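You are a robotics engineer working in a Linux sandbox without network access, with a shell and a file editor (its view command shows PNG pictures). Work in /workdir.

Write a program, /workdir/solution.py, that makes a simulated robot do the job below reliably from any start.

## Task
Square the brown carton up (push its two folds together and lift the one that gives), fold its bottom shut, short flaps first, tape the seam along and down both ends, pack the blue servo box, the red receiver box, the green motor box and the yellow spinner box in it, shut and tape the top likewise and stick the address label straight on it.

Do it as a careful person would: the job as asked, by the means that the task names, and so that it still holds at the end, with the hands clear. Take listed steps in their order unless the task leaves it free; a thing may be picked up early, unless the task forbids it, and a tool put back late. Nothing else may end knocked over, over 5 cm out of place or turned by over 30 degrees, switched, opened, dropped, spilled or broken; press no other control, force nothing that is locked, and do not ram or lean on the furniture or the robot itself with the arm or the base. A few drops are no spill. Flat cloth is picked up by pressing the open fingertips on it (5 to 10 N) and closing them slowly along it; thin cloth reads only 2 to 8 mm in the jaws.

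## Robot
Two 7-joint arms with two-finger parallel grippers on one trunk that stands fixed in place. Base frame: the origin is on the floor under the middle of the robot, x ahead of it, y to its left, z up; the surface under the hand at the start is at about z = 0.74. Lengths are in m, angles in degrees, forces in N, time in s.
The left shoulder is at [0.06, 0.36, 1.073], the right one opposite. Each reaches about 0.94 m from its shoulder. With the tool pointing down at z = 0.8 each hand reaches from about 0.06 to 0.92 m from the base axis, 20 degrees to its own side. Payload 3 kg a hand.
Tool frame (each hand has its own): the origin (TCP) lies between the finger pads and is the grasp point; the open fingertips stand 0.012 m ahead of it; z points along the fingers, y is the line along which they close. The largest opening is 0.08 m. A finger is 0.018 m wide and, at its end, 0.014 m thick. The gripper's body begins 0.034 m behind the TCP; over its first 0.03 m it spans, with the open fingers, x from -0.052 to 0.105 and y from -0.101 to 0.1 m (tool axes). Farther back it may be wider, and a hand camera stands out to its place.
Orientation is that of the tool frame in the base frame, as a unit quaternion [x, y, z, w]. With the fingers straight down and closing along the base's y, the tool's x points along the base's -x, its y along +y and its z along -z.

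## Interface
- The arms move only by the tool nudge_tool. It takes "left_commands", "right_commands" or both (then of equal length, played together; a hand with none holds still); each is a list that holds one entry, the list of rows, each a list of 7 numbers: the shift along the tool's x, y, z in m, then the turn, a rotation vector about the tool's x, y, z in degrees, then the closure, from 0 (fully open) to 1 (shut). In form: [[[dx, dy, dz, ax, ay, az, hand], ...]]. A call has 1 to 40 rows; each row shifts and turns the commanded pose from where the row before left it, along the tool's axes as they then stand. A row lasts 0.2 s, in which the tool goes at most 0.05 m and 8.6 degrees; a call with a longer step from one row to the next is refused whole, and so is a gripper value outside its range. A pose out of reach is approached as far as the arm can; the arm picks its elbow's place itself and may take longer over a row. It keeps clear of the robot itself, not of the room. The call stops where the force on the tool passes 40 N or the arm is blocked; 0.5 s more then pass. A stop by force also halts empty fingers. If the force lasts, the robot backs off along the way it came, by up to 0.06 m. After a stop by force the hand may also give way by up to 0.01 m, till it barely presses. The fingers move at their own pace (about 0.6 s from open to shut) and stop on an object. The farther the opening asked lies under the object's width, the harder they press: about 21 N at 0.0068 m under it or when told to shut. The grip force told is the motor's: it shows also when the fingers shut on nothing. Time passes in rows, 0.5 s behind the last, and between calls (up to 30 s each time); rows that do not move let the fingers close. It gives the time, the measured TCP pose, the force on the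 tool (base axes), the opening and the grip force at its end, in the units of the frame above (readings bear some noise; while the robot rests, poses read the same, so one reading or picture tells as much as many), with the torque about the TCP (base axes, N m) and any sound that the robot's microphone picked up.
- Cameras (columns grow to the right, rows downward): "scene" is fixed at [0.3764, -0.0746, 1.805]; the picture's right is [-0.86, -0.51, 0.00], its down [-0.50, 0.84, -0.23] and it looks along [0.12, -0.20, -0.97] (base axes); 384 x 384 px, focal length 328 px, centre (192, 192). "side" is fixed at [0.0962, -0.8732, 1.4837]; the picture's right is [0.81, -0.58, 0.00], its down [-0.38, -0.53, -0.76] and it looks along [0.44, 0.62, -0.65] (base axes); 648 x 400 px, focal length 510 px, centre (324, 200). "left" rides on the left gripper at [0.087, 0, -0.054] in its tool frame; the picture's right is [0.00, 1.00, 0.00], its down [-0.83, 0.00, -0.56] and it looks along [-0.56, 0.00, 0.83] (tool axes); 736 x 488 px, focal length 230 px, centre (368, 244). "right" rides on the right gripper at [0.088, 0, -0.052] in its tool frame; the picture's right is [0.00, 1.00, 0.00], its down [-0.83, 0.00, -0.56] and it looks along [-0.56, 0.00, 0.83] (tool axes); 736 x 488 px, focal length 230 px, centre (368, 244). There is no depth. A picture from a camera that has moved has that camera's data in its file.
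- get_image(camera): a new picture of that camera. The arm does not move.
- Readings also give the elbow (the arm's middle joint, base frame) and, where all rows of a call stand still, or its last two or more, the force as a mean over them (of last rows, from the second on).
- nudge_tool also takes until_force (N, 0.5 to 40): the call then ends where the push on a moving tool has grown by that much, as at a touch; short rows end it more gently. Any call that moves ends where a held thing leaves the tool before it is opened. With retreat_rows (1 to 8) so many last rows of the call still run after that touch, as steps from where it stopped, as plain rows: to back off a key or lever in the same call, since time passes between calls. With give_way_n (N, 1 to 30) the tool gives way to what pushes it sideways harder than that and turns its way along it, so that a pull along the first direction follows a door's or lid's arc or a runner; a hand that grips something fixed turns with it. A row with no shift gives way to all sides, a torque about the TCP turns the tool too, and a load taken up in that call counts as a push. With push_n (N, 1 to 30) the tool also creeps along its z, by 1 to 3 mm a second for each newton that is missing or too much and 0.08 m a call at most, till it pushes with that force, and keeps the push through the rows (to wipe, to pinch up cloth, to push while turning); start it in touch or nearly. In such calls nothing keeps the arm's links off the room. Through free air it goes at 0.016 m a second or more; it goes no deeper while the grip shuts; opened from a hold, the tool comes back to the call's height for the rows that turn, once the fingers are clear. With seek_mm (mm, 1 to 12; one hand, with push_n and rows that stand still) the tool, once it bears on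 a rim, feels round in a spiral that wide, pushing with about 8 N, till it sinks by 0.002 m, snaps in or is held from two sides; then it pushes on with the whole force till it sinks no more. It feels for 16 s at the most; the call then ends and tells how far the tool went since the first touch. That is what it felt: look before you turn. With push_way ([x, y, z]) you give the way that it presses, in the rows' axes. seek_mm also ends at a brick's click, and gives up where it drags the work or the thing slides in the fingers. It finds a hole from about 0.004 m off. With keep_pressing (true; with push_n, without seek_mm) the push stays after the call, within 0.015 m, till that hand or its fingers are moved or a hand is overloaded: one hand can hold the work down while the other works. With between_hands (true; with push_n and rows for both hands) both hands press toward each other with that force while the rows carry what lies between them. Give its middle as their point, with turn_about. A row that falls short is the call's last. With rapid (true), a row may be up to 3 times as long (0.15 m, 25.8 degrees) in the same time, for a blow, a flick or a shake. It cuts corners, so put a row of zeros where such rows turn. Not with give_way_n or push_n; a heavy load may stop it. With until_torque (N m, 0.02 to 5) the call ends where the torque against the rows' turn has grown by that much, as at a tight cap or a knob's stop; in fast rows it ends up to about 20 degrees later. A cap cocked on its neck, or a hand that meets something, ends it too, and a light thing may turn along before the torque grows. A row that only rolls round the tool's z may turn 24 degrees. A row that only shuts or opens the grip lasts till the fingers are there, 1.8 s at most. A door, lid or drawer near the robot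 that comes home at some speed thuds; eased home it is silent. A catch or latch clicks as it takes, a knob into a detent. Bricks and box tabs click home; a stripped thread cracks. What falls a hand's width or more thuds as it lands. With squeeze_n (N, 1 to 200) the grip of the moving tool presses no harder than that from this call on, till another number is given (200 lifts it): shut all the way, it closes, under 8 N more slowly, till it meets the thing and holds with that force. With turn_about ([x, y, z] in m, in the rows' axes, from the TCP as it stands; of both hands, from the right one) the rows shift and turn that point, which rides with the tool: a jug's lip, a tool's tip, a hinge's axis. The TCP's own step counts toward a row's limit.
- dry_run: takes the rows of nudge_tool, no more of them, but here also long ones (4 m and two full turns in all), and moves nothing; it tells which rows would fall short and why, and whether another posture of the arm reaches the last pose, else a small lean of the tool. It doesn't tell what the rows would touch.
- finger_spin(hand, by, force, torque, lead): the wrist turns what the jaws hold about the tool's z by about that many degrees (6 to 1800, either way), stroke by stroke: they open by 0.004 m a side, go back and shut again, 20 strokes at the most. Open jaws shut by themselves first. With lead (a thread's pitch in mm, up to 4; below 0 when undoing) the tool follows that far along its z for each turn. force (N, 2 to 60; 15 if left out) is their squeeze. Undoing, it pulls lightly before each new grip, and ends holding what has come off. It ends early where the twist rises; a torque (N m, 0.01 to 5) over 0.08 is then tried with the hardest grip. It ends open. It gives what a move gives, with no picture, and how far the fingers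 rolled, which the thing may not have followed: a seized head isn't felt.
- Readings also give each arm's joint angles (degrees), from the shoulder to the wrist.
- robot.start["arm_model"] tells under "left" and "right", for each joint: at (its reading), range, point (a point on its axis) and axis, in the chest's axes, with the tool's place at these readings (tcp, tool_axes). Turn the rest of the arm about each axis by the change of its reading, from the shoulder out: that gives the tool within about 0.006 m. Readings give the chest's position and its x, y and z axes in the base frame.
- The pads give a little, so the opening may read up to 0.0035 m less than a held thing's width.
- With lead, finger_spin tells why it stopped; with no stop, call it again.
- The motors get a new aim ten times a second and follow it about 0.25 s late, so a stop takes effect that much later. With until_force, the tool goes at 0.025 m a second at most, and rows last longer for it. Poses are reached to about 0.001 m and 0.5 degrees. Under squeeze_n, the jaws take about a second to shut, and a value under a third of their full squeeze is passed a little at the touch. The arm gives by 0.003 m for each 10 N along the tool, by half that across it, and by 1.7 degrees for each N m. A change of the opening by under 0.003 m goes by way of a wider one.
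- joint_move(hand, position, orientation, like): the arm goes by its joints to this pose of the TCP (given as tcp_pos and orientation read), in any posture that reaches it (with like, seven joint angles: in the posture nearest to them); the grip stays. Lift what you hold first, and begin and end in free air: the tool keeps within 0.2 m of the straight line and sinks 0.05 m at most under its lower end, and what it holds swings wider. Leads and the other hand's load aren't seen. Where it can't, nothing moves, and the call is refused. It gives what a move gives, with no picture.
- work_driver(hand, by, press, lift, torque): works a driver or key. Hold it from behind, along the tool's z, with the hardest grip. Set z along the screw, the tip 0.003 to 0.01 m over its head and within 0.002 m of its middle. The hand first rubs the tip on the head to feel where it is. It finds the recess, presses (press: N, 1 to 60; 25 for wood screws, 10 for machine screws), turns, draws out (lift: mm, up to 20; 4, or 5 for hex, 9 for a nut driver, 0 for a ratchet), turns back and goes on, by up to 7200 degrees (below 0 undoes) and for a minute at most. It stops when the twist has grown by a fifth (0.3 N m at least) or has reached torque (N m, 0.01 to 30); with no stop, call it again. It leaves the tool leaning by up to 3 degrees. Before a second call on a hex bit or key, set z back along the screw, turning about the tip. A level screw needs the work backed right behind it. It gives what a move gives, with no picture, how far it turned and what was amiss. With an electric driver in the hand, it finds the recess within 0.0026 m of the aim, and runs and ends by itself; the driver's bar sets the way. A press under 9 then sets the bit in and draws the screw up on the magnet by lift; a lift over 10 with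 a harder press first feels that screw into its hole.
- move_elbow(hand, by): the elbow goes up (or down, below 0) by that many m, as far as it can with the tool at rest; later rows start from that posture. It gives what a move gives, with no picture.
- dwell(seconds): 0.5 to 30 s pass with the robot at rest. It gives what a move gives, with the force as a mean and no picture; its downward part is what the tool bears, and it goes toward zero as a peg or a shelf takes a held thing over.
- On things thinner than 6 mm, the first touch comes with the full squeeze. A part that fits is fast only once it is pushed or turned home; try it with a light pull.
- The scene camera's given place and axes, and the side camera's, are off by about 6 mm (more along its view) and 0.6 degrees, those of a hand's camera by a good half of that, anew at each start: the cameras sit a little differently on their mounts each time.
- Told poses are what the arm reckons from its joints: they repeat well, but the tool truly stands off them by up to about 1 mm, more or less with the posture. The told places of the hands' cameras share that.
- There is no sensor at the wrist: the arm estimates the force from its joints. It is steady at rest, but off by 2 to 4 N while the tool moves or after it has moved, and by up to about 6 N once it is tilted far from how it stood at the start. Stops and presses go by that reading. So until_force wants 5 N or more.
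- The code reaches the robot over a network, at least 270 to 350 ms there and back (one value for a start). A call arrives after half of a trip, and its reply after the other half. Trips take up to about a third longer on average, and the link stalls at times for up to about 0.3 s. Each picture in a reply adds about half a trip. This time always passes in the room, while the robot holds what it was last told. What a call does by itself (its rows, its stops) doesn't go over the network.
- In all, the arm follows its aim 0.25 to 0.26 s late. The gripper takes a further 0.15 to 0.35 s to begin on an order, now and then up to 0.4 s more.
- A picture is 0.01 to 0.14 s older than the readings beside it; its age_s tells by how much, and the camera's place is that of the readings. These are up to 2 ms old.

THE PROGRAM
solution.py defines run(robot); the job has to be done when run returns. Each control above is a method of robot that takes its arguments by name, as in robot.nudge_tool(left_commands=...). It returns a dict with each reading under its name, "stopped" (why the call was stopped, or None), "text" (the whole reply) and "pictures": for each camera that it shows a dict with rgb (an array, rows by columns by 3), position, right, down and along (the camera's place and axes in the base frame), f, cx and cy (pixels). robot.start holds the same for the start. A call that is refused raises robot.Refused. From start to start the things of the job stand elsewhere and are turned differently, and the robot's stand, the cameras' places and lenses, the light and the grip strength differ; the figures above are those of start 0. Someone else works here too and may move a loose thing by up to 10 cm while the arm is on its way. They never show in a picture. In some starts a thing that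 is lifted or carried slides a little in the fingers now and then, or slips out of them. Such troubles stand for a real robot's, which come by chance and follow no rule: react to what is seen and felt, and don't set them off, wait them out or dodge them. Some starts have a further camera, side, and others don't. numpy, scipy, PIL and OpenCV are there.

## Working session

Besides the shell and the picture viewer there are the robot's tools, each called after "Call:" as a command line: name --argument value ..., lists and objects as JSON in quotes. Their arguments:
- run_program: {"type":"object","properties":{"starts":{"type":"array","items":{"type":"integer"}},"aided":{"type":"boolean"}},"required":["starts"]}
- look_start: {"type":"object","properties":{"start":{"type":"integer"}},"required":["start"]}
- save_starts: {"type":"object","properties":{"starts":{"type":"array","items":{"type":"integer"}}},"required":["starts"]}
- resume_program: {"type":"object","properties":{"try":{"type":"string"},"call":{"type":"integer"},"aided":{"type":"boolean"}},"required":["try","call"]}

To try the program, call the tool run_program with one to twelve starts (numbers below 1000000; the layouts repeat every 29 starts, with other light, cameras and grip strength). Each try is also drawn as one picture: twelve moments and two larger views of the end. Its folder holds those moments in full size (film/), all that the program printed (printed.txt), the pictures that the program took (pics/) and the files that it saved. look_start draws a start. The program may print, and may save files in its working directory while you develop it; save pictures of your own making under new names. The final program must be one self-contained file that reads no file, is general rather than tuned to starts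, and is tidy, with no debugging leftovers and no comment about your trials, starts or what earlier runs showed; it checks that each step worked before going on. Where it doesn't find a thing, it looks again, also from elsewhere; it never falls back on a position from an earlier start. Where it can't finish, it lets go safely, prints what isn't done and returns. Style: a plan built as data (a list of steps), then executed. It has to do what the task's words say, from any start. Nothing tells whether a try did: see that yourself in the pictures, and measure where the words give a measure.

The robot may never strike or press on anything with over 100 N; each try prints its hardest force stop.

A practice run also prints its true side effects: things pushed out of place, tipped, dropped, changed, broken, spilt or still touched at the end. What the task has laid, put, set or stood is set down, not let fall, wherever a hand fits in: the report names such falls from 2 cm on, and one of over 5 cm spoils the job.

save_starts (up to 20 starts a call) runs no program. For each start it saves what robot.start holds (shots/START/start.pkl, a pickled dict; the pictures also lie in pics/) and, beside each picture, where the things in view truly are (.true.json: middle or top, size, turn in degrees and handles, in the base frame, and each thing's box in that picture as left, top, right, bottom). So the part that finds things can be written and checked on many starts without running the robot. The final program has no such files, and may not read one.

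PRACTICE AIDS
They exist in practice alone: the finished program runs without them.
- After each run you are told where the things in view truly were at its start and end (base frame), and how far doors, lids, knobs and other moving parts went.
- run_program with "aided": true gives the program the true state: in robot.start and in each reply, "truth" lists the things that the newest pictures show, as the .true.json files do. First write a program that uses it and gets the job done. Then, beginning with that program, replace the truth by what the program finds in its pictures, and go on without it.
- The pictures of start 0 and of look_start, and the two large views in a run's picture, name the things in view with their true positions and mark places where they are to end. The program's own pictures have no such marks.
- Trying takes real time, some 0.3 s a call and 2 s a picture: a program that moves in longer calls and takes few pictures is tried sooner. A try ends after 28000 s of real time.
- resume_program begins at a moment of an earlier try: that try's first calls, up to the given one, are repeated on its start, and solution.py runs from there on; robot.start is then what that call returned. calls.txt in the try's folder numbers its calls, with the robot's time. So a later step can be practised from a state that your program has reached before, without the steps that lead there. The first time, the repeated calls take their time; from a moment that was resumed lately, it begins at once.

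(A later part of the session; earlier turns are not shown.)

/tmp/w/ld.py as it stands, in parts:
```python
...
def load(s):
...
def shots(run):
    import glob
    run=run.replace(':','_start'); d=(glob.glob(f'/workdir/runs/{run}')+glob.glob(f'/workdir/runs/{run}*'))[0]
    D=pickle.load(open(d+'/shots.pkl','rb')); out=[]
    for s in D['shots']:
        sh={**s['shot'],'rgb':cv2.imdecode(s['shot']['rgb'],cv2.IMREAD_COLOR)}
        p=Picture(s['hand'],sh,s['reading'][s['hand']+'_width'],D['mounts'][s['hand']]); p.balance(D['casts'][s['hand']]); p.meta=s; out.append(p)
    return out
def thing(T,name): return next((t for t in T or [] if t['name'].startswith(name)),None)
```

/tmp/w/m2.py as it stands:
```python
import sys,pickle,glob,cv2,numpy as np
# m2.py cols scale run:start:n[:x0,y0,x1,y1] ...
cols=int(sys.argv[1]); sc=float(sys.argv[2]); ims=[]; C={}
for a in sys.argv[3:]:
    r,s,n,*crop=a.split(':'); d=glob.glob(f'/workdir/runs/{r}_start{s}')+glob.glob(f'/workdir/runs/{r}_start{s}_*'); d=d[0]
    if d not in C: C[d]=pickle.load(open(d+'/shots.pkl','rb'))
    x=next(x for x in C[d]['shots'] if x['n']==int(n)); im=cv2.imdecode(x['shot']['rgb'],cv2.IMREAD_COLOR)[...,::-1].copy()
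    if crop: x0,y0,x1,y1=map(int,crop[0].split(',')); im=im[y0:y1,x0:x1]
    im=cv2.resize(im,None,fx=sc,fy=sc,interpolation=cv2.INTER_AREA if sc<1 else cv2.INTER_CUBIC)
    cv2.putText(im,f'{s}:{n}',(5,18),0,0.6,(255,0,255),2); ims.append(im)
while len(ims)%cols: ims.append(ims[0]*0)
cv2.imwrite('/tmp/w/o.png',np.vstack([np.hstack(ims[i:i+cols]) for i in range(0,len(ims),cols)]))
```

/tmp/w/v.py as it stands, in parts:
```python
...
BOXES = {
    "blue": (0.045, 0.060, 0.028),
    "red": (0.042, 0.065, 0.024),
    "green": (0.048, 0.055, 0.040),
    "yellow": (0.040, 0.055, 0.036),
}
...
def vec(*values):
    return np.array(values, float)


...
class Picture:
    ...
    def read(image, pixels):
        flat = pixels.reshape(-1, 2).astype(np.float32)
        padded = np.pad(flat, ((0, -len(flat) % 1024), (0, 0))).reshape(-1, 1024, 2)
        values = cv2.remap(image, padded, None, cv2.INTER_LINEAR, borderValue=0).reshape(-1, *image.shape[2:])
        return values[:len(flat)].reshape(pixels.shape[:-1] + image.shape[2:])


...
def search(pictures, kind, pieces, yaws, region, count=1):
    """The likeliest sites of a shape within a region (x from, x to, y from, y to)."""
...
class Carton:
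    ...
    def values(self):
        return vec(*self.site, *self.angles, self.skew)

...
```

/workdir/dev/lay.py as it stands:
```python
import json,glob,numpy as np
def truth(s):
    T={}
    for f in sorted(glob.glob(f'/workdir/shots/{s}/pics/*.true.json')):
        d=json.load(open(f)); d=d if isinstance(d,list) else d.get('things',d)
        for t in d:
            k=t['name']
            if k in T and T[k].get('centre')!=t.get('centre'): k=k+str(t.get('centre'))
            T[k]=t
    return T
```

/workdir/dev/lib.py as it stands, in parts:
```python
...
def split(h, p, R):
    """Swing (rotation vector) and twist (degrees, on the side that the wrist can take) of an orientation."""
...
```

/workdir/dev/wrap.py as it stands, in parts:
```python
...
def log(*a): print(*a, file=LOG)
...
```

```bash
cd /workdir; for s in 4 8 14 12 19; do echo "# $s"; grep -E "square_up:14(5[5-9]|6)" runs/057_start$s/log.txt | grep -v dwell | sed -E 's/ q-?[0-9]+(,-?[0-9]+){6}//g; s/(add|blu|gre|red|yel|gun)\[[^]]*\] //g; s/nudge square_up:14//; s/ t[0-9]+ / /; s/ w0.0//g; s/[BR]w=[0-9]+ //g; s/\|L [^|#]*//; s/ y-?[0-9]+ t/ t/; s/^\[[0-9]+\] //; s/\|R [0-9]+,//; s/## //; s/C\[[0-9]+,/C[/' | tr '\n' ';' | cut -c1-1100; echo; done
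```

```text
# 4
55 -518,867 F0,-6,2 C[-309,743 t1] Lw=52 ;55 -417,905 F-0,-4,1 C[-341,742 t0] Lw=104 ;57 -407,900 F-1,-1,10 C[-350,743 t1] Lw=111 ;58 C[-351,742 t0] ;59 -362,873 F-1,1,4 C[-352,742 t0] Lw=131 ;60 -355,866 F0,1,1 STOP stopped in row 7 (right hand): the force on the tool changed by as much as was asked; the commanded pose now lies on the row's line, as far along as the tool got C[-353,742 t0] Lw=135 ;63 -559,953 F-1,1,-0 Lw=89 ;

# 8
55 -513,866 F0,-6,0 C[-304,744 t1] Lw=52 ;55 -412,904 F1,-4,-2 C[-337,742 t0] Lw=104 ;57 -402,901 F-0,0,10 C[-343,742 t0] Lw=109 ;58 C[-344,742 t0] Lw=110 ;59 -358,872 F2,-0,3 C[-349,742 t0] Lw=131 ;60 -350,866 F0,-1,2 STOP stopped in row 7 (right hand): the force on the tool changed by as much as was asked; the commanded pose now lies on the row's line, as far along as the tool got C[-348,742 t0] Lw=135 ;63 -554,953 F0,-1,-2 Lw=89 ;

# 14
55 -512,866 F0,-4,2 C[-302,744 t1] Lw=52 ;55 -411,904 F-0,-2,1 C[-334,742 t0] Lw=103 ;57 -400,901 F0,3,14 C[-340,743 t0] Lw=109 ;58 C[-341,742 t0] ;59 -356,872 F3,2,3 C[-348,742 t0] Lw=132 ;60 -349,867 F2,3,0 STOP stopped in row 7 (right hand): the force on the tool changed by as much as was asked; the commanded pose now lies on the row's line, as far along as the tool got C[-347,742 t0] Lw=135 ;63 -553,953 F3,2,-2 C[-348,742 t0] Lw=89 ;

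# 12
55 -513,866 F-1,-4,1 C[-303,744 t1] Lw=52 ;55 -412,905 F-2,-4,0 C[-339,747 t1] Lw=106 ;57 -404,896 F-1,-3,4 C[-344,744 t1] Lw=112 ;58 C[-324,742 t0] Lw=104 ;59 -359,871 F-2,-1,1 C[-314,742 t0] Lw=121 ;60 -341,856 F-3,-1,2 C[-300,742 t0] Lw=126 ;63 -553,953 F-1,0,-0 C[-278,742 t0] Lw=76 ;55 -388,904 F-2,-2,1 C[-316,742 t0] Lw=105 ;57 -379,898 F-2,2,7 C[-328,742 t0] Lw=112 ;58 Lw=113 ;59 -336,871 F-3,1,2 Lw=132 ;60 -328,866 F-1,1,4 STOP stopped in row 6 (right hand): the force on the tool changed by as much as was asked; the commanded pose now lies on the row's line, as far along as the tool got C[-326,742 t0] Lw=135 ;63 -531,953 F-0,0,-1 C[-326,742 t0] Lw=91 ;

# 19
55 -512,866 F-1,-4,1 C[-302,744 t1] Lw=52 ;55 -411,904 F0,-3,2 C[-339,747 t1] Lw=106 ;57 -404,896 F2,-0,4 C[-344,744 t1] Lw=112 ;58 C[-339,742 t0] Lw=109 ;59 -358,870 F1,2,1 C[-314,742 t0] Lw=121 ;60 -341,855 F0,1,3 C[-300,742 t0] Lw=126 ;63 -553,953 F2,1,0 C[-294,742 t0] Lw=77 ;55 -406,904 F0,-2,1 C[-334,742 t0] Lw=105 ;57 -396,898 F0,4,9 C[-345,742 t0] Lw=112 ;58 C[-346,742 t0] ;59 -353,871 F0,2,4 C[-346,742 t0] Lw=132 ;60 -344,866 F1,3,4 STOP stopped in row 7 (right hand): the force on the tool changed by as much as was asked; the commanded pose now lies on the row's line, as far along as the tool got C[-342,742 t0] Lw=135 ;63 -550,953 F1,2,1 C[-344,742 t0] Lw=91 ;
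```

```bash
cd /workdir; Q=1 W=200 /tmp/w/l 057:14 478 503 | grep -v "get_i\|peak" | sed -E 's/ F[-0-9,]+ w[0-9.]+//g; s/<(right|left) hand out of reach, approached as far as the arm can:/</; s/##.*//' | cut -c1-150; echo; Q=1 W=200 /tmp/w/l 057:25 49 60 | grep -v "get_i\|peak" | sed -E 's/ F[-0-9,]+ w[0-9.]+//g; s/<(right|left) hand out of reach, approached as far as the arm can:/</; s/##.*//' | cut -c1-150; python3 -c "
import pickle,glob
S=pickle.load(open(glob.glob('/workdir/shots/*/start.pkl')[0],'rb')); print(S['arm_model']['right'])" | cut -c1-1500
```

```text
[478] take_label:1722 t1204 |L 350,349,1101 q8,-50,-5,157,-4,74,6 |R 668,-129,914 q70,37,-51,129,-10,-13,-42
   FIT paper 751,-134 -2.0 q1.00 d 0,-1 -0.0
[480] take_label:1725 t1207 |R 674,-132,830 q64,50,-44,124,-8,-20,-38
[481] take_label:1726 t1209 |R 699,-132,826 q60,51,-42,119,-9,-19,-38
[482] take_label:1727 t1211 |R 700,-132,834 q61,51,-43,120,-8,-20,-38 
[483] take_label:1729 t1212 |R 695,-132,844 q61,48,-43,121,-10,-18,-38 
[484] take_label:1730 t1216 |R 689,-132,923 q66,36,-49,125,-12,-11,-42 
==== 20 stick the label on after call 485 cpu 43
[486] stick_label:1736 t1221 |R 531,-273,1033 q137,22,-129,164,-18,-20,-55 
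   FIT card 549,-308 -0.4 q0.67 d 2,-1 0.1
[488] stick_label:1738 t1223 |R 531,-272,973 q105,20,-92,164,-6,-32,-61 
[489] stick_label:1739 t1224 |R 530,-272,967 q101,19,-88,164,-4,-33,-63 < row 2 (row 2: joint 6 at its end (1 is at the shoulder)
   TROUBLE OutOfReach('right hand out of reach, approached as far as the arm can: row 2 (row 2: joint 6 at its end (1 is at the shoulder); short by 0.
==== 99 find the things again after call 489 cpu 43
[490] dwell let_go:1768 t1226 |L 350,350,1101 q8,-50,-5,157,-4,74,6 |R 530,-272,967 q101,19,-88,164,-4,-33,-63
[491] draw_off:1760 t1228 |L 350,350,1101 q8,-50,-5,157,-4,74,6
[492] draw_off:1762 t1229 |L 350,350,1131 q8,-50,-5,152,-4,78,6
[493] draw_off:1763 t1232 |L 350,350,1100 q8,-50,-5,157,-4,73,6
[494] see_carton:1300 t1235 |L 379,241,1078 q18,-39,1,154,3,64,4 |R 518,-326,1022 q163,19,-163,165,-24,-10,-50 < 
[495] see_carton:1300 t1237 |L 386,220,1073 q20,-36,2,153,4,62,4 |R 517,-329,1023 q163,19,-164,165,-23,-9,-49 < row 
[496] see_carton:1300 t1238 |L 392,198,1069 q22,-33,3,152,4,59,3 |R 518,-331,1023 q163,19,-164,165,-22,-8,-49 < ro
   SEE 547,-307 y-0.6 a90,87,86,89 sk-2 q0.57 err -1.1,-1.9 y-0.6 true 90,90,90,90
   TROUBLE OutOfReach('right hand out of reach, approached as far as the arm can: row 2 (row 2: joint 1, 3 at its end (1 is at the shoulder); short by
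==== 99 find the things again after call 496 cpu 43
[497] dwell let_go:1768 t1240 |L 391,199,1069 q22,-33,3,152,4,59,3 |R 517,-331,1023 q163,19,-164,165,-22,-8,-49 
[498] draw_off:1760 t1241 |L 391,199,1069 q22,-33,3,152,4,59,3
[499] draw_off:1762 t1244 |L 392,200,1098 q22,-35,3,148,4,64,3 
[500] draw_off:1763 t1247 |L 349,350,1099 q8,-51,-5,157,-4,73,6 
[501] see_carton:1300 t1249 |L 357,322,1094 q10,-48,-3,157,-2,71,6 |R 517,-334,1022 q163,20,-164,165,-22,-8,-49 < r
[502] see_carton:1300 t1250 |L 365,296,1088 q13,-46,-2,156,0,68,5 |R 517,-338,1022 q164,20,-165,165,-20,-7,-50 < ro
[503] see_carton:1300 t1252 |L 371,272,1083 q15,-43,-0,156,1,66,5 |R 516,-344,1022 q163,20,-164,165,-19,-6,-49 < 
   SEE 547,-307 y-0.6 a90,87,86,89 sk-2 q0.57 err -1.1,-1.9 y-0.6 true 90,90,90,90
   TROUBLE OutOfReach('right hand out of reach, approached as far as the arm can: row 2 (row 2: joint 1, 3 at its end (1 is at the shoulder); short by
==== 99 find the things again after call 503 cpu 43

[49] pick:1331 t118 |L 841,24,830 q23,63,2,65,65,19,96 |R 450,-621,1099 q-9,-16,-23,130,-7,64,-28
   FIT yellow 875,-15 297.9 q0.84 d -0,1 -0.1
[51] home_in:1324 t121 |L 861,1,795 q26,77,-3,47,58,23,108
   FIT yellow 875,-15 297.9 q0.80 d 0,0 0.0
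[53] home_in:1324 t124 |L 870,-10,780 q26,89,-6,29,53,28,118 < row 1 (row 1: joint 7 at its end (1 is at the shoulder); short by 0
   TROUBLE OutOfReach('left hand out of reach, approached as far as the arm can: row 1 (row 1: joint 7 at its end (1 is at the shoulder); short by 0.0
==== 99 find the things again after call 53 cpu 30
[54] dwell let_go:1768 t125 |L 870,-10,780 q26,89,-6,29,53,28,118 |R 450,-621,1099 q-9,-16,-23,130,-7,64,-28
[55] draw_off:1760 t127 |L 870,-10,780 q26,89,-6,29,53,28,118
[56] draw_off:1760 t128 |R 450,-621,1099 q-9,-16,-23,130,-7,64,-28
[57] draw_off:1762 t129 |L 856,6,800 q28,74,-8,52,68,24,102 |R 450,-620,1129 q-9,-17,-22,127,-7,69,-28
[58] draw_off:1763 t135 |L 350,351,1098 q25,-53,-19,157,-16,75,17 |R 451,-620,1099 q-9,-16,-23,130,-7,64,-28
[59] see_carton:1300 t140 |L 641,-163,963 q47,49,-8,62,9,66,-30 |R 798,-452,963 q-4,44,-6,69,9,70,-123
   SEE 734,-263 y13.5 a2 sk0 q0.82 err 0.4,0.2 y0.5 true 2
{'at': [-31.57, -22.14, 1.96, 156.21, 1.02, 45.89, -30.47], 'range': [[-164.0, 164.0], [-99.0, 99.0], [-164.0, 164.0], [6.0, 174.0], [-164.0, 164.0], [-33.0, 179.0], [-209.0, 119.0]], 'point': [[0.06, -0.36, 0.0], [0.06, -0.36, 0.0], [-0.0415, -0.2976, 0.2927], [0.0251, -0.3352, 0.3238], [0.3131, -0.5029, 0.1159], [0.3131, -0.5029, 0.1159], [0.389, -0.5476, 0.009]], 'axis': [[0.0, 0.0, 1.0], [0.5236, 0.852, 0.0], [-0.3211, 0.1973, 0.9263], [0.4962, 0.8681, -0.0129], [0.6192, -0.3643, -0.6956], [0.507, 0.8619, -0.0001], [0.0005, -0.0004, -1.0]], 'slides': [False, False, False, False, False, False, False], 'tcp': [0.389, -0.5476, -0.091], 'tool_axes': [[-1.0, -0.0001, -0.0005], [-0.0001, 1.0, -0.0004], [0.0005, -0.0004, -1.0]]}
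```

```bash
cd /workdir; for r in 057_start4 057_start8 057_start14 057_start19; do echo $r; grep -E "take_label:1730|stick_label:17(36|38|39|45|46)" runs/$r/log.txt | tail -6 | sed -E 's/ F[-0-9,]+ w[0-9.]+//g; s/##.*//; s/nudge //; s/<.*/!/; s/_label//; s/ t[0-9]+//' | tr '\n' ' '; echo; done; cd /tmp/w; python3 m2.py 2 0.8 057:4:512 057:4:514 057:14:485 057:14:487
```

```text
057_start4
[513] take:1730 |R 705,-167,923 q52,35,-26,116,65,-12,-120  [515] stick:1736 |R 531,-281,1032 q132,29,-110,147,125,6,-183  [517] stick:1738 |R 532,-281,972 q116,42,-93,149,135,20,-183  [518] stick:1739 |R 492,-282,871 q113,63,-75,155,155,34,-178  [523] stick:1745 |R 464,-283,878 q117,52,-80,158,136,28,-171  [524] stick:1746 |R 457,-283,929 q128,46,-94,160,124,22,-165  
057_start8
[662] take:1730 |R 703,-196,924 q132,-48,-115,117,-117,33,-0  [664] stick:1736 |R 539,-284,1033 q70,-36,-63,152,-110,35,8  [666] stick:1738 |R 538,-283,974 q81,-31,-76,151,-123,34,22  [667] stick:1739 |R 499,-280,871 q101,-34,-98,156,-143,45,38  [672] stick:1745 |R 471,-277,879 q93,-30,-90,158,-128,36,29  [673] stick:1746 |R 465,-276,931 q74,-32,-71,161,-115,34,17  
057_start14
[489] stick:1739 |R 530,-272,967 q101,19,-88,164,-4,-33,-63 ! [513] stick:1736 |R 532,-272,1032 q119,86,-98,155,115,51,-138  [515] stick:1738 |R 532,-272,972 q119,83,-88,154,126,46,-143  [516] stick:1739 |R 493,-272,870 q122,83,-71,156,148,40,-149  [521] stick:1745 |R 464,-271,877 q124,74,-76,160,131,41,-144  [522] stick:1746 |R 458,-271,929 q130,72,-87,163,118,41,-140 
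057_start19
[443] stick:1739 |R 539,-268,964 q97,20,-84,163,-4,-33,-62 ! [453] stick:1736 |R 541,-268,1034 q124,43,-101,148,114,15,-160  [455] stick:1738 |R 540,-269,974 q116,53,-90,148,129,23,-165  [456] stick:1739 |R 501,-268,871 q114,65,-74,152,152,30,-170  [461] stick:1745 |R 473,-267,879 q116,52,-78,155,134,25,-165  [462] stick:1746 |R 466,-268,930 q126,44,-91,158,122,18,-160 Traceback (most recent call last):
  File "/tmp/w/m2.py", line 7, in <module>
    x=next(x for x in C[d]['shots'] if x['n']==int(n)); im=cv2.imdecode(x['shot']['rgb'],cv2.IMREAD_COLOR)[...,::-1].copy()
StopIteration
```

View /tmp/w/o.png

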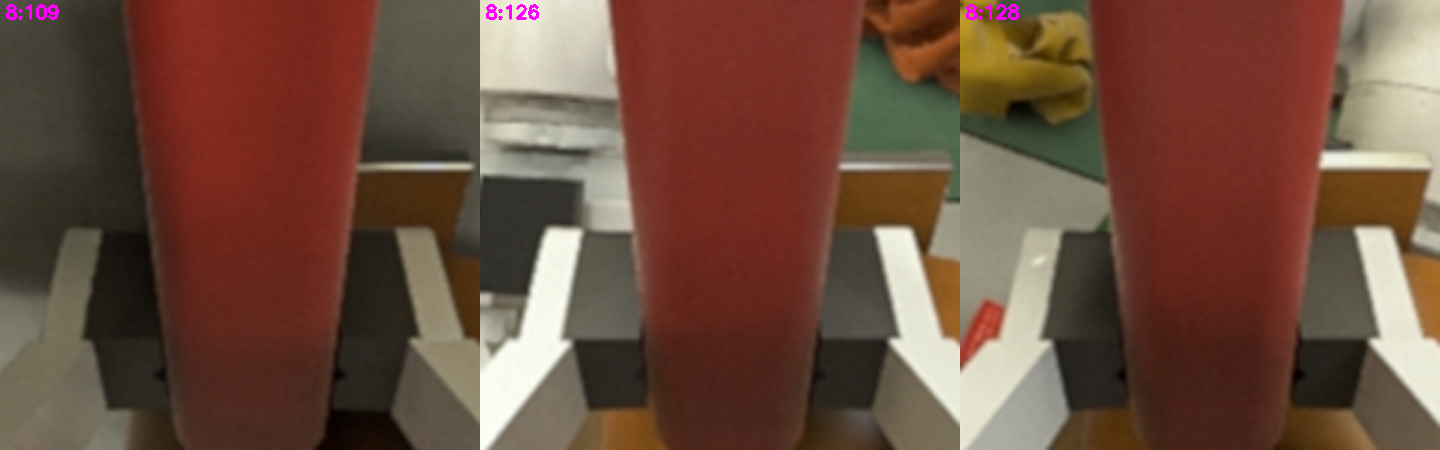

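```bash
cd /workdir; grep -h "out of reach\|blocked" runs/057*/log.txt | grep -v TROUBLE | sed -E 's/^\[[0-9]+\] nudge ([a-z_]+):[0-9]+ .*<(left|right) hand out of reach.*\(row [0-9]+: ([^;]*);.*/\1 \2 \3/; s/\(1 is at the shoulder\)//' | cut -c1-100 | sort | uniq -c; cat > /tmp/w/jm.py <<'E'
import re,sys,glob,numpy as np,collections
lo=np.array([-164,-99,-164,6,-164,-33,-209]);hi=np.array([164,99,164,174,164,179,119])
C=collections.defaultdict(list)
for d in sorted(sum((glob.glob(f'/workdir/runs/{a}*') for a in sys.argv[1:]),[])):
    step=None
    for l in open(d+'/log.txt'):
        if l.startswith('===='): step=int(l.split()[1])
        if not l.startswith('['): continue
        who=l.split()[2].split(':')[0]
        for h,q in re.findall(r'\|([LR]) [^|]*? q(-?\d+(?:,-?\d+){6})',l):
            q=np.array(q.split(','),int); m=np.minimum(q-lo,hi-q)
            for j in np.where(m<8)[0]: C[(step,who,h,j+1)].append(d.split('start')[1]+':'+str(q[j]))
for k,v in sorted(C.items()): print(k,len(v),' '.join(sorted(set(v))[:5]))
E
python3 /tmp/w/jm.py 057 | cut -c1-120; grep -n "dry_run\|joint_move" dev/*.py | head -5
```

```text
      1 [553] nudge tape:1707 t1280 |R 283,-329,962 F6,0,-6 w27.2 q103,5,-144,166,53,102,-45 STOP stopped in
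      1 draw_off left the arm would meet the other arm
      4 home_in left joint 7 at its end 
      2 is_taped left the arm would meet the other arm
      1 see_carton right joint 1 at its end 
     13 see_carton right joint 1, 3 at its end 
      3 stick_label right joint 6 at its end 
      1 take_label left the arm would meet the other arm
(1, 'home_in', 'L', np.int64(2)) 2 25:92 25:94
(1, 'home_in', 'L', np.int64(7)) 6 19:119 25:118 25:119
(1, 'pick', 'L', np.int64(7)) 3 19:117 19:118 19:119
(4, 'stand_up', 'L', np.int64(2)) 1 4:92
(8, 'tape', 'R', np.int64(4)) 5 14:169 19:168 4:167 4:169 8:167
(9, 'turn_over', 'L', np.int64(2)) 2 14:92 19:98
(11, 'bend_short_flaps', 'R', np.int64(4)) 8 14:169 19:168 4:169 8:168
(16, 'bend_short_flaps', 'R', np.int64(4)) 4 14:173 19:172 4:173 8:171
(18, 'return_gun', 'R', np.int64(4)) 1 19:167
(18, 'tape', 'R', np.int64(4)) 9 14:167 14:168 14:169 19:167 19:168
(19, 'take_label', 'R', np.int64(6)) 2 4:-27 4:-29
(20, 'stick_label', 'R', np.int64(1)) 2 19:161 19:162
(20, 'stick_label', 'R', np.int64(6)) 6 14:-32 14:-33 19:-32 19:-33
(99, 'draw_off', 'L', np.int64(2)) 2 25:92 25:94
(99, 'draw_off', 'L', np.int64(7)) 4 25:118
(99, 'let_go', 'L', np.int64(2)) 2 25:92 25:94
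(99, 'let_go', 'L', np.int64(7)) 4 25:118
(99, 'let_go', 'R', np.int64(1)) 4 14:163 19:163 19:164
(99, 'let_go', 'R', np.int64(3)) 4 14:-164 19:-164
(99, 'let_go', 'R', np.int64(6)) 3 14:-33 19:-33
(99, 'see_carton', 'R', np.int64(1)) 14 14:163 14:164 19:163 19:164
(99, 'see_carton', 'R', np.int64(3)) 13 14:-163 14:-164 14:-165 19:-164 19:-165
dev/e24.py:12:    b.last=robot.joint_move(hand='right',position=list(p),orientation=list(Rot.from_matrix(R).as_quat()),like=like); b.sync('right'); b.note(); joints(b); lab()
dev/mock.py:26:    def joint_move(self, hand, position, orientation, like=None):
```

```bash
cd /workdir; cat > /tmp/w/pq.py <<'E'
import re,sys,glob,collections
T=collections.defaultdict(dict)
H=sys.argv[1]
for d in sorted(sum((glob.glob(f'/workdir/runs/{a}*') for a in sys.argv[2:]),[])):
    for l in open(d+'/log.txt'):
        if l.startswith('===='): step=int(l.split()[1])
        if l.startswith('[') and step<99:
            m=re.search(r'\|'+H+r' [^|]*? q(-?\d+(?:,-?\d+){6})',l)
            if m: T[step][d]=m.group(1)
for s in sorted(T): print(f'{s:2}',' '.join(f'{v:32}' for v in T[s].values()))
E
python3 /tmp/w/pq.py R 057_start4 057_start8 057_start14 057_start19 | cut -c1-140
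```

```text
 0 -11,3,-12,115,3,63,-114          -14,3,-9,115,3,63,-114           -15,3,-8,115,3,63,-114           -26,3,4,115,2,63,-113           
 1 23,43,9,89,-18,54,-49            -30,-15,-3,130,-1,65,-33         -32,22,-9,130,-11,22,-121        13,55,18,71,-27,63,-51          
 2 2,7,-17,127,8,50,-132            3,3,-13,121,12,63,-128           2,7,-17,127,7,50,-131            -48,10,34,124,-3,50,-124        
 3 22,2,-36,122,12,64,-131          3,4,-16,120,11,64,-130           20,3,-34,121,12,64,-132          -33,5,20,118,8,64,-128          
 4 22,3,-32,106,12,78,-126          3,3,-13,106,11,78,-125           22,3,-32,106,11,78,-125          -29,2,20,107,9,77,-124          
 5 24,1,-34,108,11,78,-125          7,0,-17,109,10,77,-125           24,1,-33,108,10,77,-124          -27,0,17,109,10,77,-125         
 6 15,3,-25,106,11,78,-125          -3,3,-7,106,11,78,-124           14,3,-24,106,11,78,-125          -38,3,29,106,9,77,-123          
 7 18,3,-28,109,12,75,-126          -4,3,-7,108,11,75,-125           16,3,-26,109,12,75,-126          -35,2,26,110,9,74,-124          
 8 -22,36,34,79,-14,92,-163         -12,32,19,81,-5,90,-167          -23,38,37,77,-16,92,-162         -25,36,39,81,-16,91,-161        
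 9 -18,2,8,118,11,67,-127           -9,4,-1,116,10,67,-126           -22,2,12,118,10,66,-127          -21,2,11,118,10,67,-126         
10 -20,2,10,118,10,66,-127          -10,4,-0,116,11,67,-127          -25,2,15,118,10,66,-126          -24,3,13,118,10,66,-127         
11 -17,0,6,121,11,66,-127           -5,2,-5,119,11,66,-127           -6,-0,-4,122,11,65,-127          -19,0,9,121,11,66,-127          
12 -14,-4,19,136,31,50,76           20,-3,-16,135,28,49,77           16,-4,-11,136,28,50,76           8,-4,-3,136,29,50,76            
13 -17,-3,25,134,-25,56,-65         16,-2,-8,132,-26,56,-64          19,-4,-12,134,-27,56,-65         6,-4,2,134,-26,56,-65           
14 -20,-4,27,134,-24,56,-66         14,-2,-6,133,-27,56,-65          21,-4,-14,134,-28,56,-66         5,-4,4,134,-26,56,-64           
15 -16,-4,20,136,31,50,76           17,-3,-13,135,28,50,77           25,-5,-21,136,27,50,76           52,-7,-47,137,22,50,77          
16 -11,5,2,122,11,60,-127           23,7,-33,120,16,61,-130          96,-21,-102,121,-12,60,-111      91,-22,-96,122,-13,62,-109      
17 -11,3,2,120,11,64,-126           25,6,-35,118,14,65,-129          92,-20,-96,119,-11,64,-111       89,-21,-94,121,-12,64,-110      
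18 -1,31,4,92,2,78,-170             21,35,-23,89,16,81,-178          35,39,-42,90,25,84,-188          131,-68,-100,87,-54,99,-141     
19 66,36,-49,125,-12,-11,-42        52,50,-36,96,37,2,-89            52,35,-26,116,65,-12,-120        132,-48,-115,117,-117,33,-0     
20 95,37,-114,133,39,70,-117        105,-21,-109,120,-12,58,-110     103,-20,-110,122,-11,57,-112     94,-63,-88,117,-53,78,-84       
21 67,44,-115,128,40,78,-65         79,31,-121,129,28,71,-56         80,31,-122,130,28,70,-56         45,-44,-65,128,-40,78,-2        
```

```bash
cd /workdir; for s in 4 8 12 14 19 25; do echo "# $s"; awk '/^====/{st=$2} /FIT card/{printf "%s:%s/%s/%s ", st,substr($5,3),$7,$8}' runs/057_start$s/log.txt; echo; done | cut -c1-700;  for s in 4 8 12 14 19; do awk '/^\[/{split($3,a,":"); w=a[1]} /FIT (blue|red|green|yellow)/{printf "%s%s:%s/%s ", substr(w,1,1),substr($2,1,1),substr($5,3),$7} /SLIDE/ && w=="bring"{printf "S%s/%s/%s ", $3,$4,substr($5,3)}' runs/057_start$s/log.txt; echo; done | cut -c1-600; T=1 /tmp/w/l 057:8 410 420 | cut -c1-200
```

```text
# 4
2:.87/-11,4/-0.1 2:.88/-10,2/-0.2 3:.67/-0,1/-0.2 4:.80/0,0/0.1 5:.79/-2,-0/-0.2 6:.82/-1,-0/-0.4 7:.61/-3,-0/0.1 8:.64/-3,2/0.2 8:.60/-3,2/0.1 9:.58/-1,1/5.7 9:.63/-1,4/3.1 10:.68/-1,-0/-0.2 11:.51/1,-1/0.4 12:.70/-0,2/0.1 13:.72/-0,-1/-0.0 14:.72/-1,-1/-0.0 15:.67/-1,1/0.0 16:.57/2,2/0.0 17:.73/-3,-0/0.2 18:.68/-2,-0/-0.3 20:.82/-1,-0/0.1 
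# 8
2:.91/-5,4/0.1 3:.73/-0,-1/-0.0 4:.76/-1,-3/0.5 5:.78/3,0/0.4 6:.78/-3,2/-0.1 7:.45/-2,-0/0.1 8:.57/-2,3/-1.8 8:.56/-3,-1/-1.8 8:.59/-3,-1/-1.9 9:.68/-5,2/-2.1 10:.47/-4,1/0.5 11:.68/-2,-2/-0.0 12:.69/0,-3/0.2 13:.66/-3,-6/3.9 14:.63/-2,-6/3.9 15:.82/-3,-11/4.0 15:.79/-1,-4/0.1 16:.61/2,-3/0.0 17:.54/-1,-3/0.2 18:.51/-2,2/-1.4 18:.51/-2,-0/2.9 19:.52/-0,1/1.2 20:.69/2,1/1.7 
# 12
2:.89/-4,7/-0.2 3:.68/0,-5/-0.4 3:.70/-2,0/1.0 4:.81/-3,2/0.4 5:.76/2,-0/0.0 6:.80/0,2/0.1 7:.48/-0,1/0.2 8:.59/-1,1/-0.7 8:.54/4,-3/1.0 8:.61/0,2/0.3 8:.56/1,-3/0.4 8:.60/0,2/-0.1 8:.55/-1,-2/0.9 8:.59/1,2/0.1 
# 14
2:.86/-11,8/0.1 2:.88/-10,7/0.2 3:.64/-2,2/-0.2 4:.55/1,-1/0.6 5:.76/-1,1/-0.4 6:.81/3,1/-0.6 7:.51/-3,1/3.0 8:.62/2,2/2.4 8:.60/-3,1/0.4 8:.60/5,5/2.8 8:.62/-4,2/-0.2 9:.64/2,3/2.4 10:.49/-2,0/0.7 11:.52/-2,-2/0.1 12:.66/0,2/-0.1 13:.75/-1,-1/-0.1 14:.65/-1,-1/-0.5 15:.67/-0,1/-0.2 16:.52/-2,-2/0.1 17:.65/-0,0/0.6 18:.58/-3,0/-0.7 20:.67/2,-1/0.1 20:.66/-1,-1/-0.2 
# 19
2:.89/-7,9/-0.2 3:.66/-0,-4/-0.6 3:.70/-2,-0/0.5 4:.69/-4,1/0.1 5:.80/-1,1/0.2 6:.79/2,0/-0.4 7:.57/-3,0/1.2 8:.57/-2,1/-1.1 9:.58/-3,7/-2.5 10:.66/1,0/-0.0 11:.72/-1,2/-1.1 12:.74/2,5/0.7 13:.71/0,1/-0.1 14:.70/1,0/-0.3 15:.75/1,4/0.7 16:.62/0,1/-0.4 17:.64/-3,-1/-0.1 18:.67/-2,0/0.2 20:.65/3,-2/0.1 20:.61/-1,-2/-0.1 20:.59/3,-2/-0.3 
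# 25

pr:.78/-2,2 hr:.60/2,-2 S-1.3,2.9/-0.4/.95 sr:.00/0,-1 pg:.72/-2,-2 hg:.65/1,1 S-3.3,9.1/2.0/.00 sg:.77/-1,-1 py:.53/0,-1 hy:.48/-1,-0 S-3.3,5.2/1.4/.86 sy:.54/2,-1 pb:.00/-1,-1 hb:.89/-0,-1 S-8.1,-0.0/0.7/.75 pb:.74/-1,1 pr:.80/-0,1 hr:.73/0,-2 S-1.1,2.3/0.5/.94 pr:.63/1,-1 pg:.89/-1,1 hg:.80/0,-0 S-10.1,-0.4/-0.8/.63 pg:.72/0,-4 py:.51/-1,2 hy:.66/-1,-0 S-3.1,0.6/1.3/.91 py:.36/4,1 
pb:.78/-0,-1 hb:.48/0,-1 S-3.0,5.1/-1.1/.94 sb:.75/1,-3 pb:.78/0,1 hb:.40/-0,-1 S-3.3,4.1/1.9/.83 pb:.74/-1,-3 pr:.48/-1,1 hr:.64/1,0 S-5.3,1.1/0.6/.63 pr:.67/-1,-0 pg:.48/0,-1 hg:.45/0,-1 S-7.1,3.7/-1.2/.78 pg:.70/-1,2 py:.45/1,0 hy:.44/1,0 S-1.1,6.8/-0.5/.64 py:.46/1,0 hy:.30/-0,-1 py:.48/1,-0 hy:.32/-0,-0 S-4.8,3.2/1.2/.56 py:.62/1,1 
pb:.78/1,1 hb:.50/1,-1 S0.6,1.9/2.1/.29 sb:.69/2,-1 pr:.69/1,-2 hr:.48/1,2 S-2.4,2.9/1.8/.66 sr:.62/4,1 pg:.50/1,1 hg:.48/-1,0 S-3.4,4.3/-0.8/.79 sg:.51/-1,-2 py:.66/-1,-1 hy:.58/0,-1 S-2.2,3.2/2.7/.62 sy:.68/-2,4 
pg:.93/-1,1 hg:.65/-1,0 S-1.1,1.8/0.7/.49 sg:.85/-2,-1 pb:.00/-2,0 hb:.89/-0,0 S-4.8,2.8/-0.2/.93 pb:.72/1,-0 pr:.00/-2,-1 hr:.78/-0,-1 S-1.0,-1.3/-0.4/.51 pr:.67/-0,-0 pg:.91/3,-0 hg:.77/0,-0 S-12.7,-5.5/-2.7/.63 pg:.67/-1,-5 py:.74/-1,-2 hy:.67/0,-0 S-3.1,4.0/1.0/.67 py:.49/1,-2 
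pr:.65/-1,1 hr:.48/2,-2 S-2.9,4.7/-0.6/.90 sr:.69/-4,-0 pg:.00/-2,1 hg:.70/-1,0 S-1.7,3.0/-0.2/.76 sg:.74/-1,-0 pb:.97/2,1 hb:.63/-0,0 S-2.6,3.9/0.1/.92 pb:.87/1,0 pr:.88/-3,2 hr:.76/-1,-0 S-3.0,2.4/1.9/.90 pr:.61/-0,1 pg:.66/4,1 hg:.53/1,-1 S-13.3,-1.3/-1.5/.61 pg:.74/0,-3 py:.49/-0,-0 hy:.48/0,-0 S-0.2,3.1/-0.5/.86 py:.67/4,-2 
[410] pick:1331 t948 |L 351,350,1101 F-1,-0,2 w80.1 |R 652,-28,844 F0,-2,-1 w76.7
   FIT yellow 650,-55 81.4 q0.45 d 1,0 -0.2
[412] home_in:1324 t950 |R 651,-44,803 F2,1,-1 w76.7
   FIT yellow 650,-54 85.7 q0.44 d 1,0 4.3
[414] home_in:1324 t952 |R 650,-54,774 F2,-1,-1 w76.7
[415] pick:1334 t954 |R 650,-54,774 F1,-1,-1 w53.4 ## yel[650,-56,758 y86 t0] 
[416] pick:1337 t955 |R 651,-40,817 F4,-1,-1 w53.4 ## yel[651,-41,800 y86 t0] 
[417] bring:1343 t963 |R 543,-273,999 F4,-2,-1 w53.4 ## yel[543,-270,979 y-90 t1] 
[418] get_i bring:1345 ## yel[543,-270,979 y-91 t1] 
   SLIDE yellow -1.1,6.8 -0.5 q0.64
   FIT card 540,-315 3.3 q0.82 d -3,-11 4.0
   TROUBLE Trouble('the carton seems to have moved')
   peak 5 
==== 99 find the things again after call 419 cpu 33
[420] dwell let_go:1768 t966 |L 351,350,1101 F-0,1,0 w80.1 |R 543,-272,999 F4,-2,-2 w53.4
```

```bash
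cd /tmp/w; cat > bs.py <<'E'
from ld import *
import glob,re
for d in sorted(sum((glob.glob(f'/workdir/runs/{a}*') for a in sys.argv[1:]),[])):
    D=pickle.load(open(d+'/shots.pkl','rb')); L=open(d+'/log.txt').read().split('\n'); row=[]
    for s in D['shots']:
        if not s['who'].startswith('bring'): continue
        i=next(i for i,l in enumerate(L) if l.startswith(f"[{s['n']-1}]")); sl=next(l for l in L[i:] if 'SLIDE' in l).split()
        name=sl[1]; t=thing(s['truth'],name+' '+{'blue':'s','red':'r','green':'m','yellow':'s'}[name]); h=s['hand']; r=s['reading']
        if not t: continue
        R=Rotation.from_quat(r[h+'_orientation']).as_matrix(); c=(vec(*t['centre'])-r[h+'_tcp_pos'])*1000
        c[2]+=BOXES[name][2]*500-1; c=R.T@c
        row.append(f"{name[0]}{s['n']} {c[0]:.0f},{c[2]:.0f} t{t['tilt']} h{math.degrees(math.acos(-R[2,2])):.0f} [{sl[2]} {sl[3]}]")
    print(d[-2:],' | '.join(row))
E
python3 bs.py 057; python3 m2.py 4 0.9 057:14:365:200,120,540,400 057:4:378:200,120,540,400 057:8:418:200,120,540,400 057:19:296:200,120,540,400 2>&1 | tail -1; /tmp/w/l 057:8 372 386 | cut -c1-130
```

```text
12 b21 1,1 t0 h0 [0.6,1.9 2.1] | r35 -0,1 t1 h10 [-2.4,2.9 1.8] | g49 -1,0 t0 h10 [-3.4,4.3 -0.8] | y63 1,0 t0 h10 [-2.2,3.2 2.7]
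14 g21 -0,1 t0 h10 [-1.1,1.8 0.7] | b330 -1,-1 t0 h22 [-4.8,2.8 -0.2] | r347 -2,-2 t0 h22 [-1.0,-1.3 -0.4] | g364 -0,-1 t0 h22 [-12.7,-5.5 -2.7] | y381 -2,2 t2 h22 [-3.1,4.0 1.0]
19 r21 -4,-0 t0 h10 [-2.9,4.7 -0.6] | g35 -1,1 t0 h22 [-1.7,3.0 -0.2] | b258 -2,-1 t0 h22 [-2.6,3.9 0.1] | r275 -3,-1 t0 h22 [-3.0,2.4 1.9] | g292 -5,-1 t0 h22 [-13.3,-1.3 -1.5] | y309 -1,-1 t0 h22 [-0.2,3.1 -0.5]
25 b21 1,1 t0 h10 [-1.7,3.5 1.6]
t4 r21 0,-1 t0 h10 [-1.3,2.9 -0.4] | g35 -2,7 t1 h10 [-3.3,9.1 2.0] | y49 -2,2 t0 h10 [-3.3,5.2 1.4] | b358 -3,-2 t8 h22 [-8.1,-0.0 0.7] | r375 1,0 t10 h22 [-1.1,2.3 0.5] | g392 -1,-1 t0 h22 [-10.1,-0.4 -0.8] | y409 -1,-1 t0 h22 [-3.1,0.6 1.3]
t8 b21 -0,1 t0 h10 [-3.0,5.1 -1.1] | b366 1,0 t0 h22 [-3.3,4.1 1.9] | r384 -5,-2 t8 h22 [-5.3,1.1 0.6] | g401 -2,-2 t0 h22 [-7.1,3.7 -1.2] | y418 1,3 t1 h22 [-1.1,6.8 -0.5] | y479 1,-0 t0 h22 [-4.8,3.2 1.2]
StopIteration
[372] set_down:1356 t882 |R 544,-269,837 F3,-3,-2 w55.9
[373] pack:1422 t883 |R 544,-270,1000 F3,-1,-2 w55.9
   FIT blue 543,-272 -361.4 q0.74 d -1,-3 -0.7
   peak 4 
==== 13 pack the red receiver box after call 374 cpu 32
[375] pick:1331 t889 |L 350,350,1100 F-0,0,1 w80.1 |R 478,-199,958 F2,-2,-3 w63.9
[376] pick:1331 t895 |L 351,350,1100 F-1,0,0 w80.1 |R 418,-135,828 F1,-1,-2 w63.9
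   FIT red 451,-147 80.0 q0.48 d -1,1 -0.9
[378] home_in:1324 t896 |R 437,-142,789 F2,-1,-3 w63.9
   FIT red 452,-146 79.4 q0.64 d 1,0 -0.6
[380] home_in:1324 t899 |R 452,-147,763 F0,-0,-1 w63.9 ## Ft=-83 
[381] pick:1334 t901 |R 452,-147,763 F0,-1,0 w41.0 ## Ft=-82 
[382] pick:1337 t902 |R 434,-139,803 F2,-0,-4 w41.0 ## Ft=-70 
[383] bring:1343 t906 |R 543,-342,1003 F2,-2,-2 w40.6 ## C[540,-235,792 y3 t90] Ft=-63 Lt=-41 
[384] get_i bring:1345 ## 
   SLIDE red -5.3,1.1 0.6 q0.63
   FIT card 541,-310 3.3 q0.66 d -3,-6 3.9
[386] pack:1420 t908 |R 543,-346,920 F2,-2,-1 w40.6 ## 
```

```bash
cd /workdir; grep -h "STOCK" runs/057_start12/log.txt | sed -E 's/.*gun/gun/' | cut -c1-200; grep -o "^\[[0-9]*\].*yel\[[^]]*\]" runs/057_start12/log.txt | sed -E 's/^(\[[0-9]+\]).*(yel\[[^]]*\])/\1\2/' | tr '\n' ' ' | cut -c1-600; echo; for s in 4 8 14 19 25; do grep -h "STOCK" runs/057_start$s/log.txt | tail -1| sed -E 's/.*gun/gun/' | cut -c1-200; done
```

```text
gun 824,-734,14 1 feeder 839,-206,28 blue 576,-90,75 h28 z740 red 502,-120,179 h24 z740 green 593,-181,233 h40 z740 yellow 527,-273,80 h36 z740
gun 825,-732,15 1 feeder 839,-206,28 blue 711,-89,99 h28 z740 red 743,-178,89 h24 z740 green 493,-727,94 h40 z740 yellow 651,-770,181 h36 z740
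gun 825,-732,15 1 feeder 839,-206,28 blue 711,-89,98 h28 z740 red 743,-178,89 h24 z740 green 493,-727,94 h40 z740 yellow 651,-770,180 h36 z740
gun 824,-734,14 1 feeder 839,-206,28 blue 712,-89,98 h28 z740 red 743,-178,88 h24 z740 green 490,-731,0 h40 z740 yellow 653,-771,179 h36 z740
gun 824,-734,14 1 feeder 839,-206,28 blue 712,-89,277 h28 z740 red 743,-178,88 h24 z740 green 490,-731,0 h40 z740 yellow 657,-815,179 h36 z740
[1]yel[525,-272,758 y75 t0] [60]yel[524,-274,758 y73 t0] [61]yel[531,-276,802 y73 t0] [62]yel[651,-811,803 y-1 t0] [64]yel[651,-810,789 y-1 t0] [65]yel[652,-810,761 y-1 t0] [66]yel[652,-810,758 y-1 t0] [187]yel[653,-810,758 y-1 t0] [188]yel[652,-810,758 y-1 t0] [189]yel[652,-809,758 y-1 t0] [190]yel[653,-810,758 y-1 t0] [191]yel[652,-810,758 y-1 t0] [234]yel[653,-810,758 y-1 t0] [237]yel[653,-811,758 y-1 t0] [284]yel[654,-812,758 y-1 t0] [287]yel[655,-817,758 y-1 t0] [331]yel[656,-818,758 y-1 t1] [332]yel[656,-818,759 y-1 t1] [333]yel[656,-818,758 y-1 t1] [334]yel[657,-821,758 y-1 t0] 

gun 753,-692,31 1 feeder 767,-168,-3 blue 672,-114,24 h28 z740 red 400,-70,0 h24 z740 green 398,-664,269 h40 z740 yellow 474,-740,90 h36 z740
gun 791,-745,15 1 feeder 764,-191,5 blue* 544,-270,-361 h28 z747 red* 543,-340,-1 h24 z747 green* 543,-336,-181 h40 z771 yellow* 537,-279,-87 h36 z775
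gun 703,-762,-0 1 feeder 750,-132,-2 blue 438,-102,272 h28 z740 red 419,-17,-3 h24 z740 green 659,-35,90 h40 z740 yellow 581,-10,176 h36 z740
gun 800,-744,4 1 feeder 873,-135,-2 blue 701,-26,20 h28 z740 red 720,-115,268 h24 z740 green 781,2,268 h40 z740 yellow 614,-65,277 h36 z740
gun 845,-754,-2 1 feeder 877,-130,18 blue 666,-9,180 h28 z740 red 733,-78,61 h24 z740 green 646,-105,178 h40 z740 yellow 875,-16,298 h36 z740
```

```bash
cd /tmp/w; python3 - <<'E'
import pickle
for s in (4,14):
    D=pickle.load(open(f'/workdir/runs/057_start{s}/shots.pkl','rb'))
    print(s,[(x['n'],x['hand'][0],x['who'][:6]) for x in D['shots'][-7:]])
E
python3 m2.py 2 0.8 057:14:485 057:14:514 057:14:528 057:14:529; grep -o "^\[[0-9]*\].*add\[[^]]*\]" /workdir/runs/057_start14/log.txt | sed -E 's/^(\[[0-9]+\]).*(add\[[^]]*\])/\1\2/' | tr '\n' ' ' | cut -c1-900
```

```text
4 [(504, 'l', 'is_tap'), (505, 'r', 'is_tap'), (508, 'r', 'take_l'), (514, 'r', 'take_l'), (516, 'r', 'confir'), (529, 'l', 'see_ca'), (530, 'r', 'see_ca')]
14 [(510, 'l', 'see_ca'), (512, 'l', 'see_ca'), (514, 'r', 'confir'), (527, 'l', 'see_ca'), (528, 'r', 'see_ca'), (530, 'l', 'see_ca'), (531, 'r', 'see_ca')]
[1]add[752,-133,815 y-92 t0] [482]add[754,-133,824 y-92 t0] [483]add[747,-133,829 y-92 t1] [484]add[724,-132,878 y-92 t55] [486]add[570,-272,990 y-91 t50] [487]add[569,-272,990 y-91 t51] [488]add[568,-271,929 y-91 t52] [489]add[568,-272,923 y-91 t52] [494]add[552,-325,975 y-102 t58] [495]add[550,-328,976 y-102 t59] [496]add[551,-331,975 y-104 t59] [497]add[550,-331,975 y-104 t59] [499]add[550,-330,975 y-103 t59] [500]add[551,-330,975 y-103 t59] [501]add[550,-334,974 y-105 t60] [502]add[549,-338,975 y-105 t59] [503]add[548,-345,974 y-108 t60] [504]add[548,-344,974 y-107 t60] [508]add[547,-351,974 y-109 t61] [509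]add[452,-619,1043 y-180 t90] [510]add[451,-619,1043 y-180 t90] [511]add[451,-619,1043 y180 t90] [513]add[570,-271,989 y-90 t52] [514]add[570,-271,989 y-90 t51] [515]add[570,-271,929 y-90 t52] [516]add[546,-271,857 y-90 t2] [519]add[546,-271,857 y-90 t0] [520]add[544,-272,854 y-90 Traceback (most recent call last):
  File "/tmp/w/m2.py", line 7, in <module>
    x=next(x for x in C[d]['shots'] if x['n']==int(n)); im=cv2.imdecode(x['shot']['rgb'],cv2.IMREAD_COLOR)[...,::-1].copy()
StopIteration
```

```bash
cd /tmp/w; python3 m2.py 2 0.8 057:14:485 057:14:514 057:14:530 057:14:531
```

```text
(no output)
```

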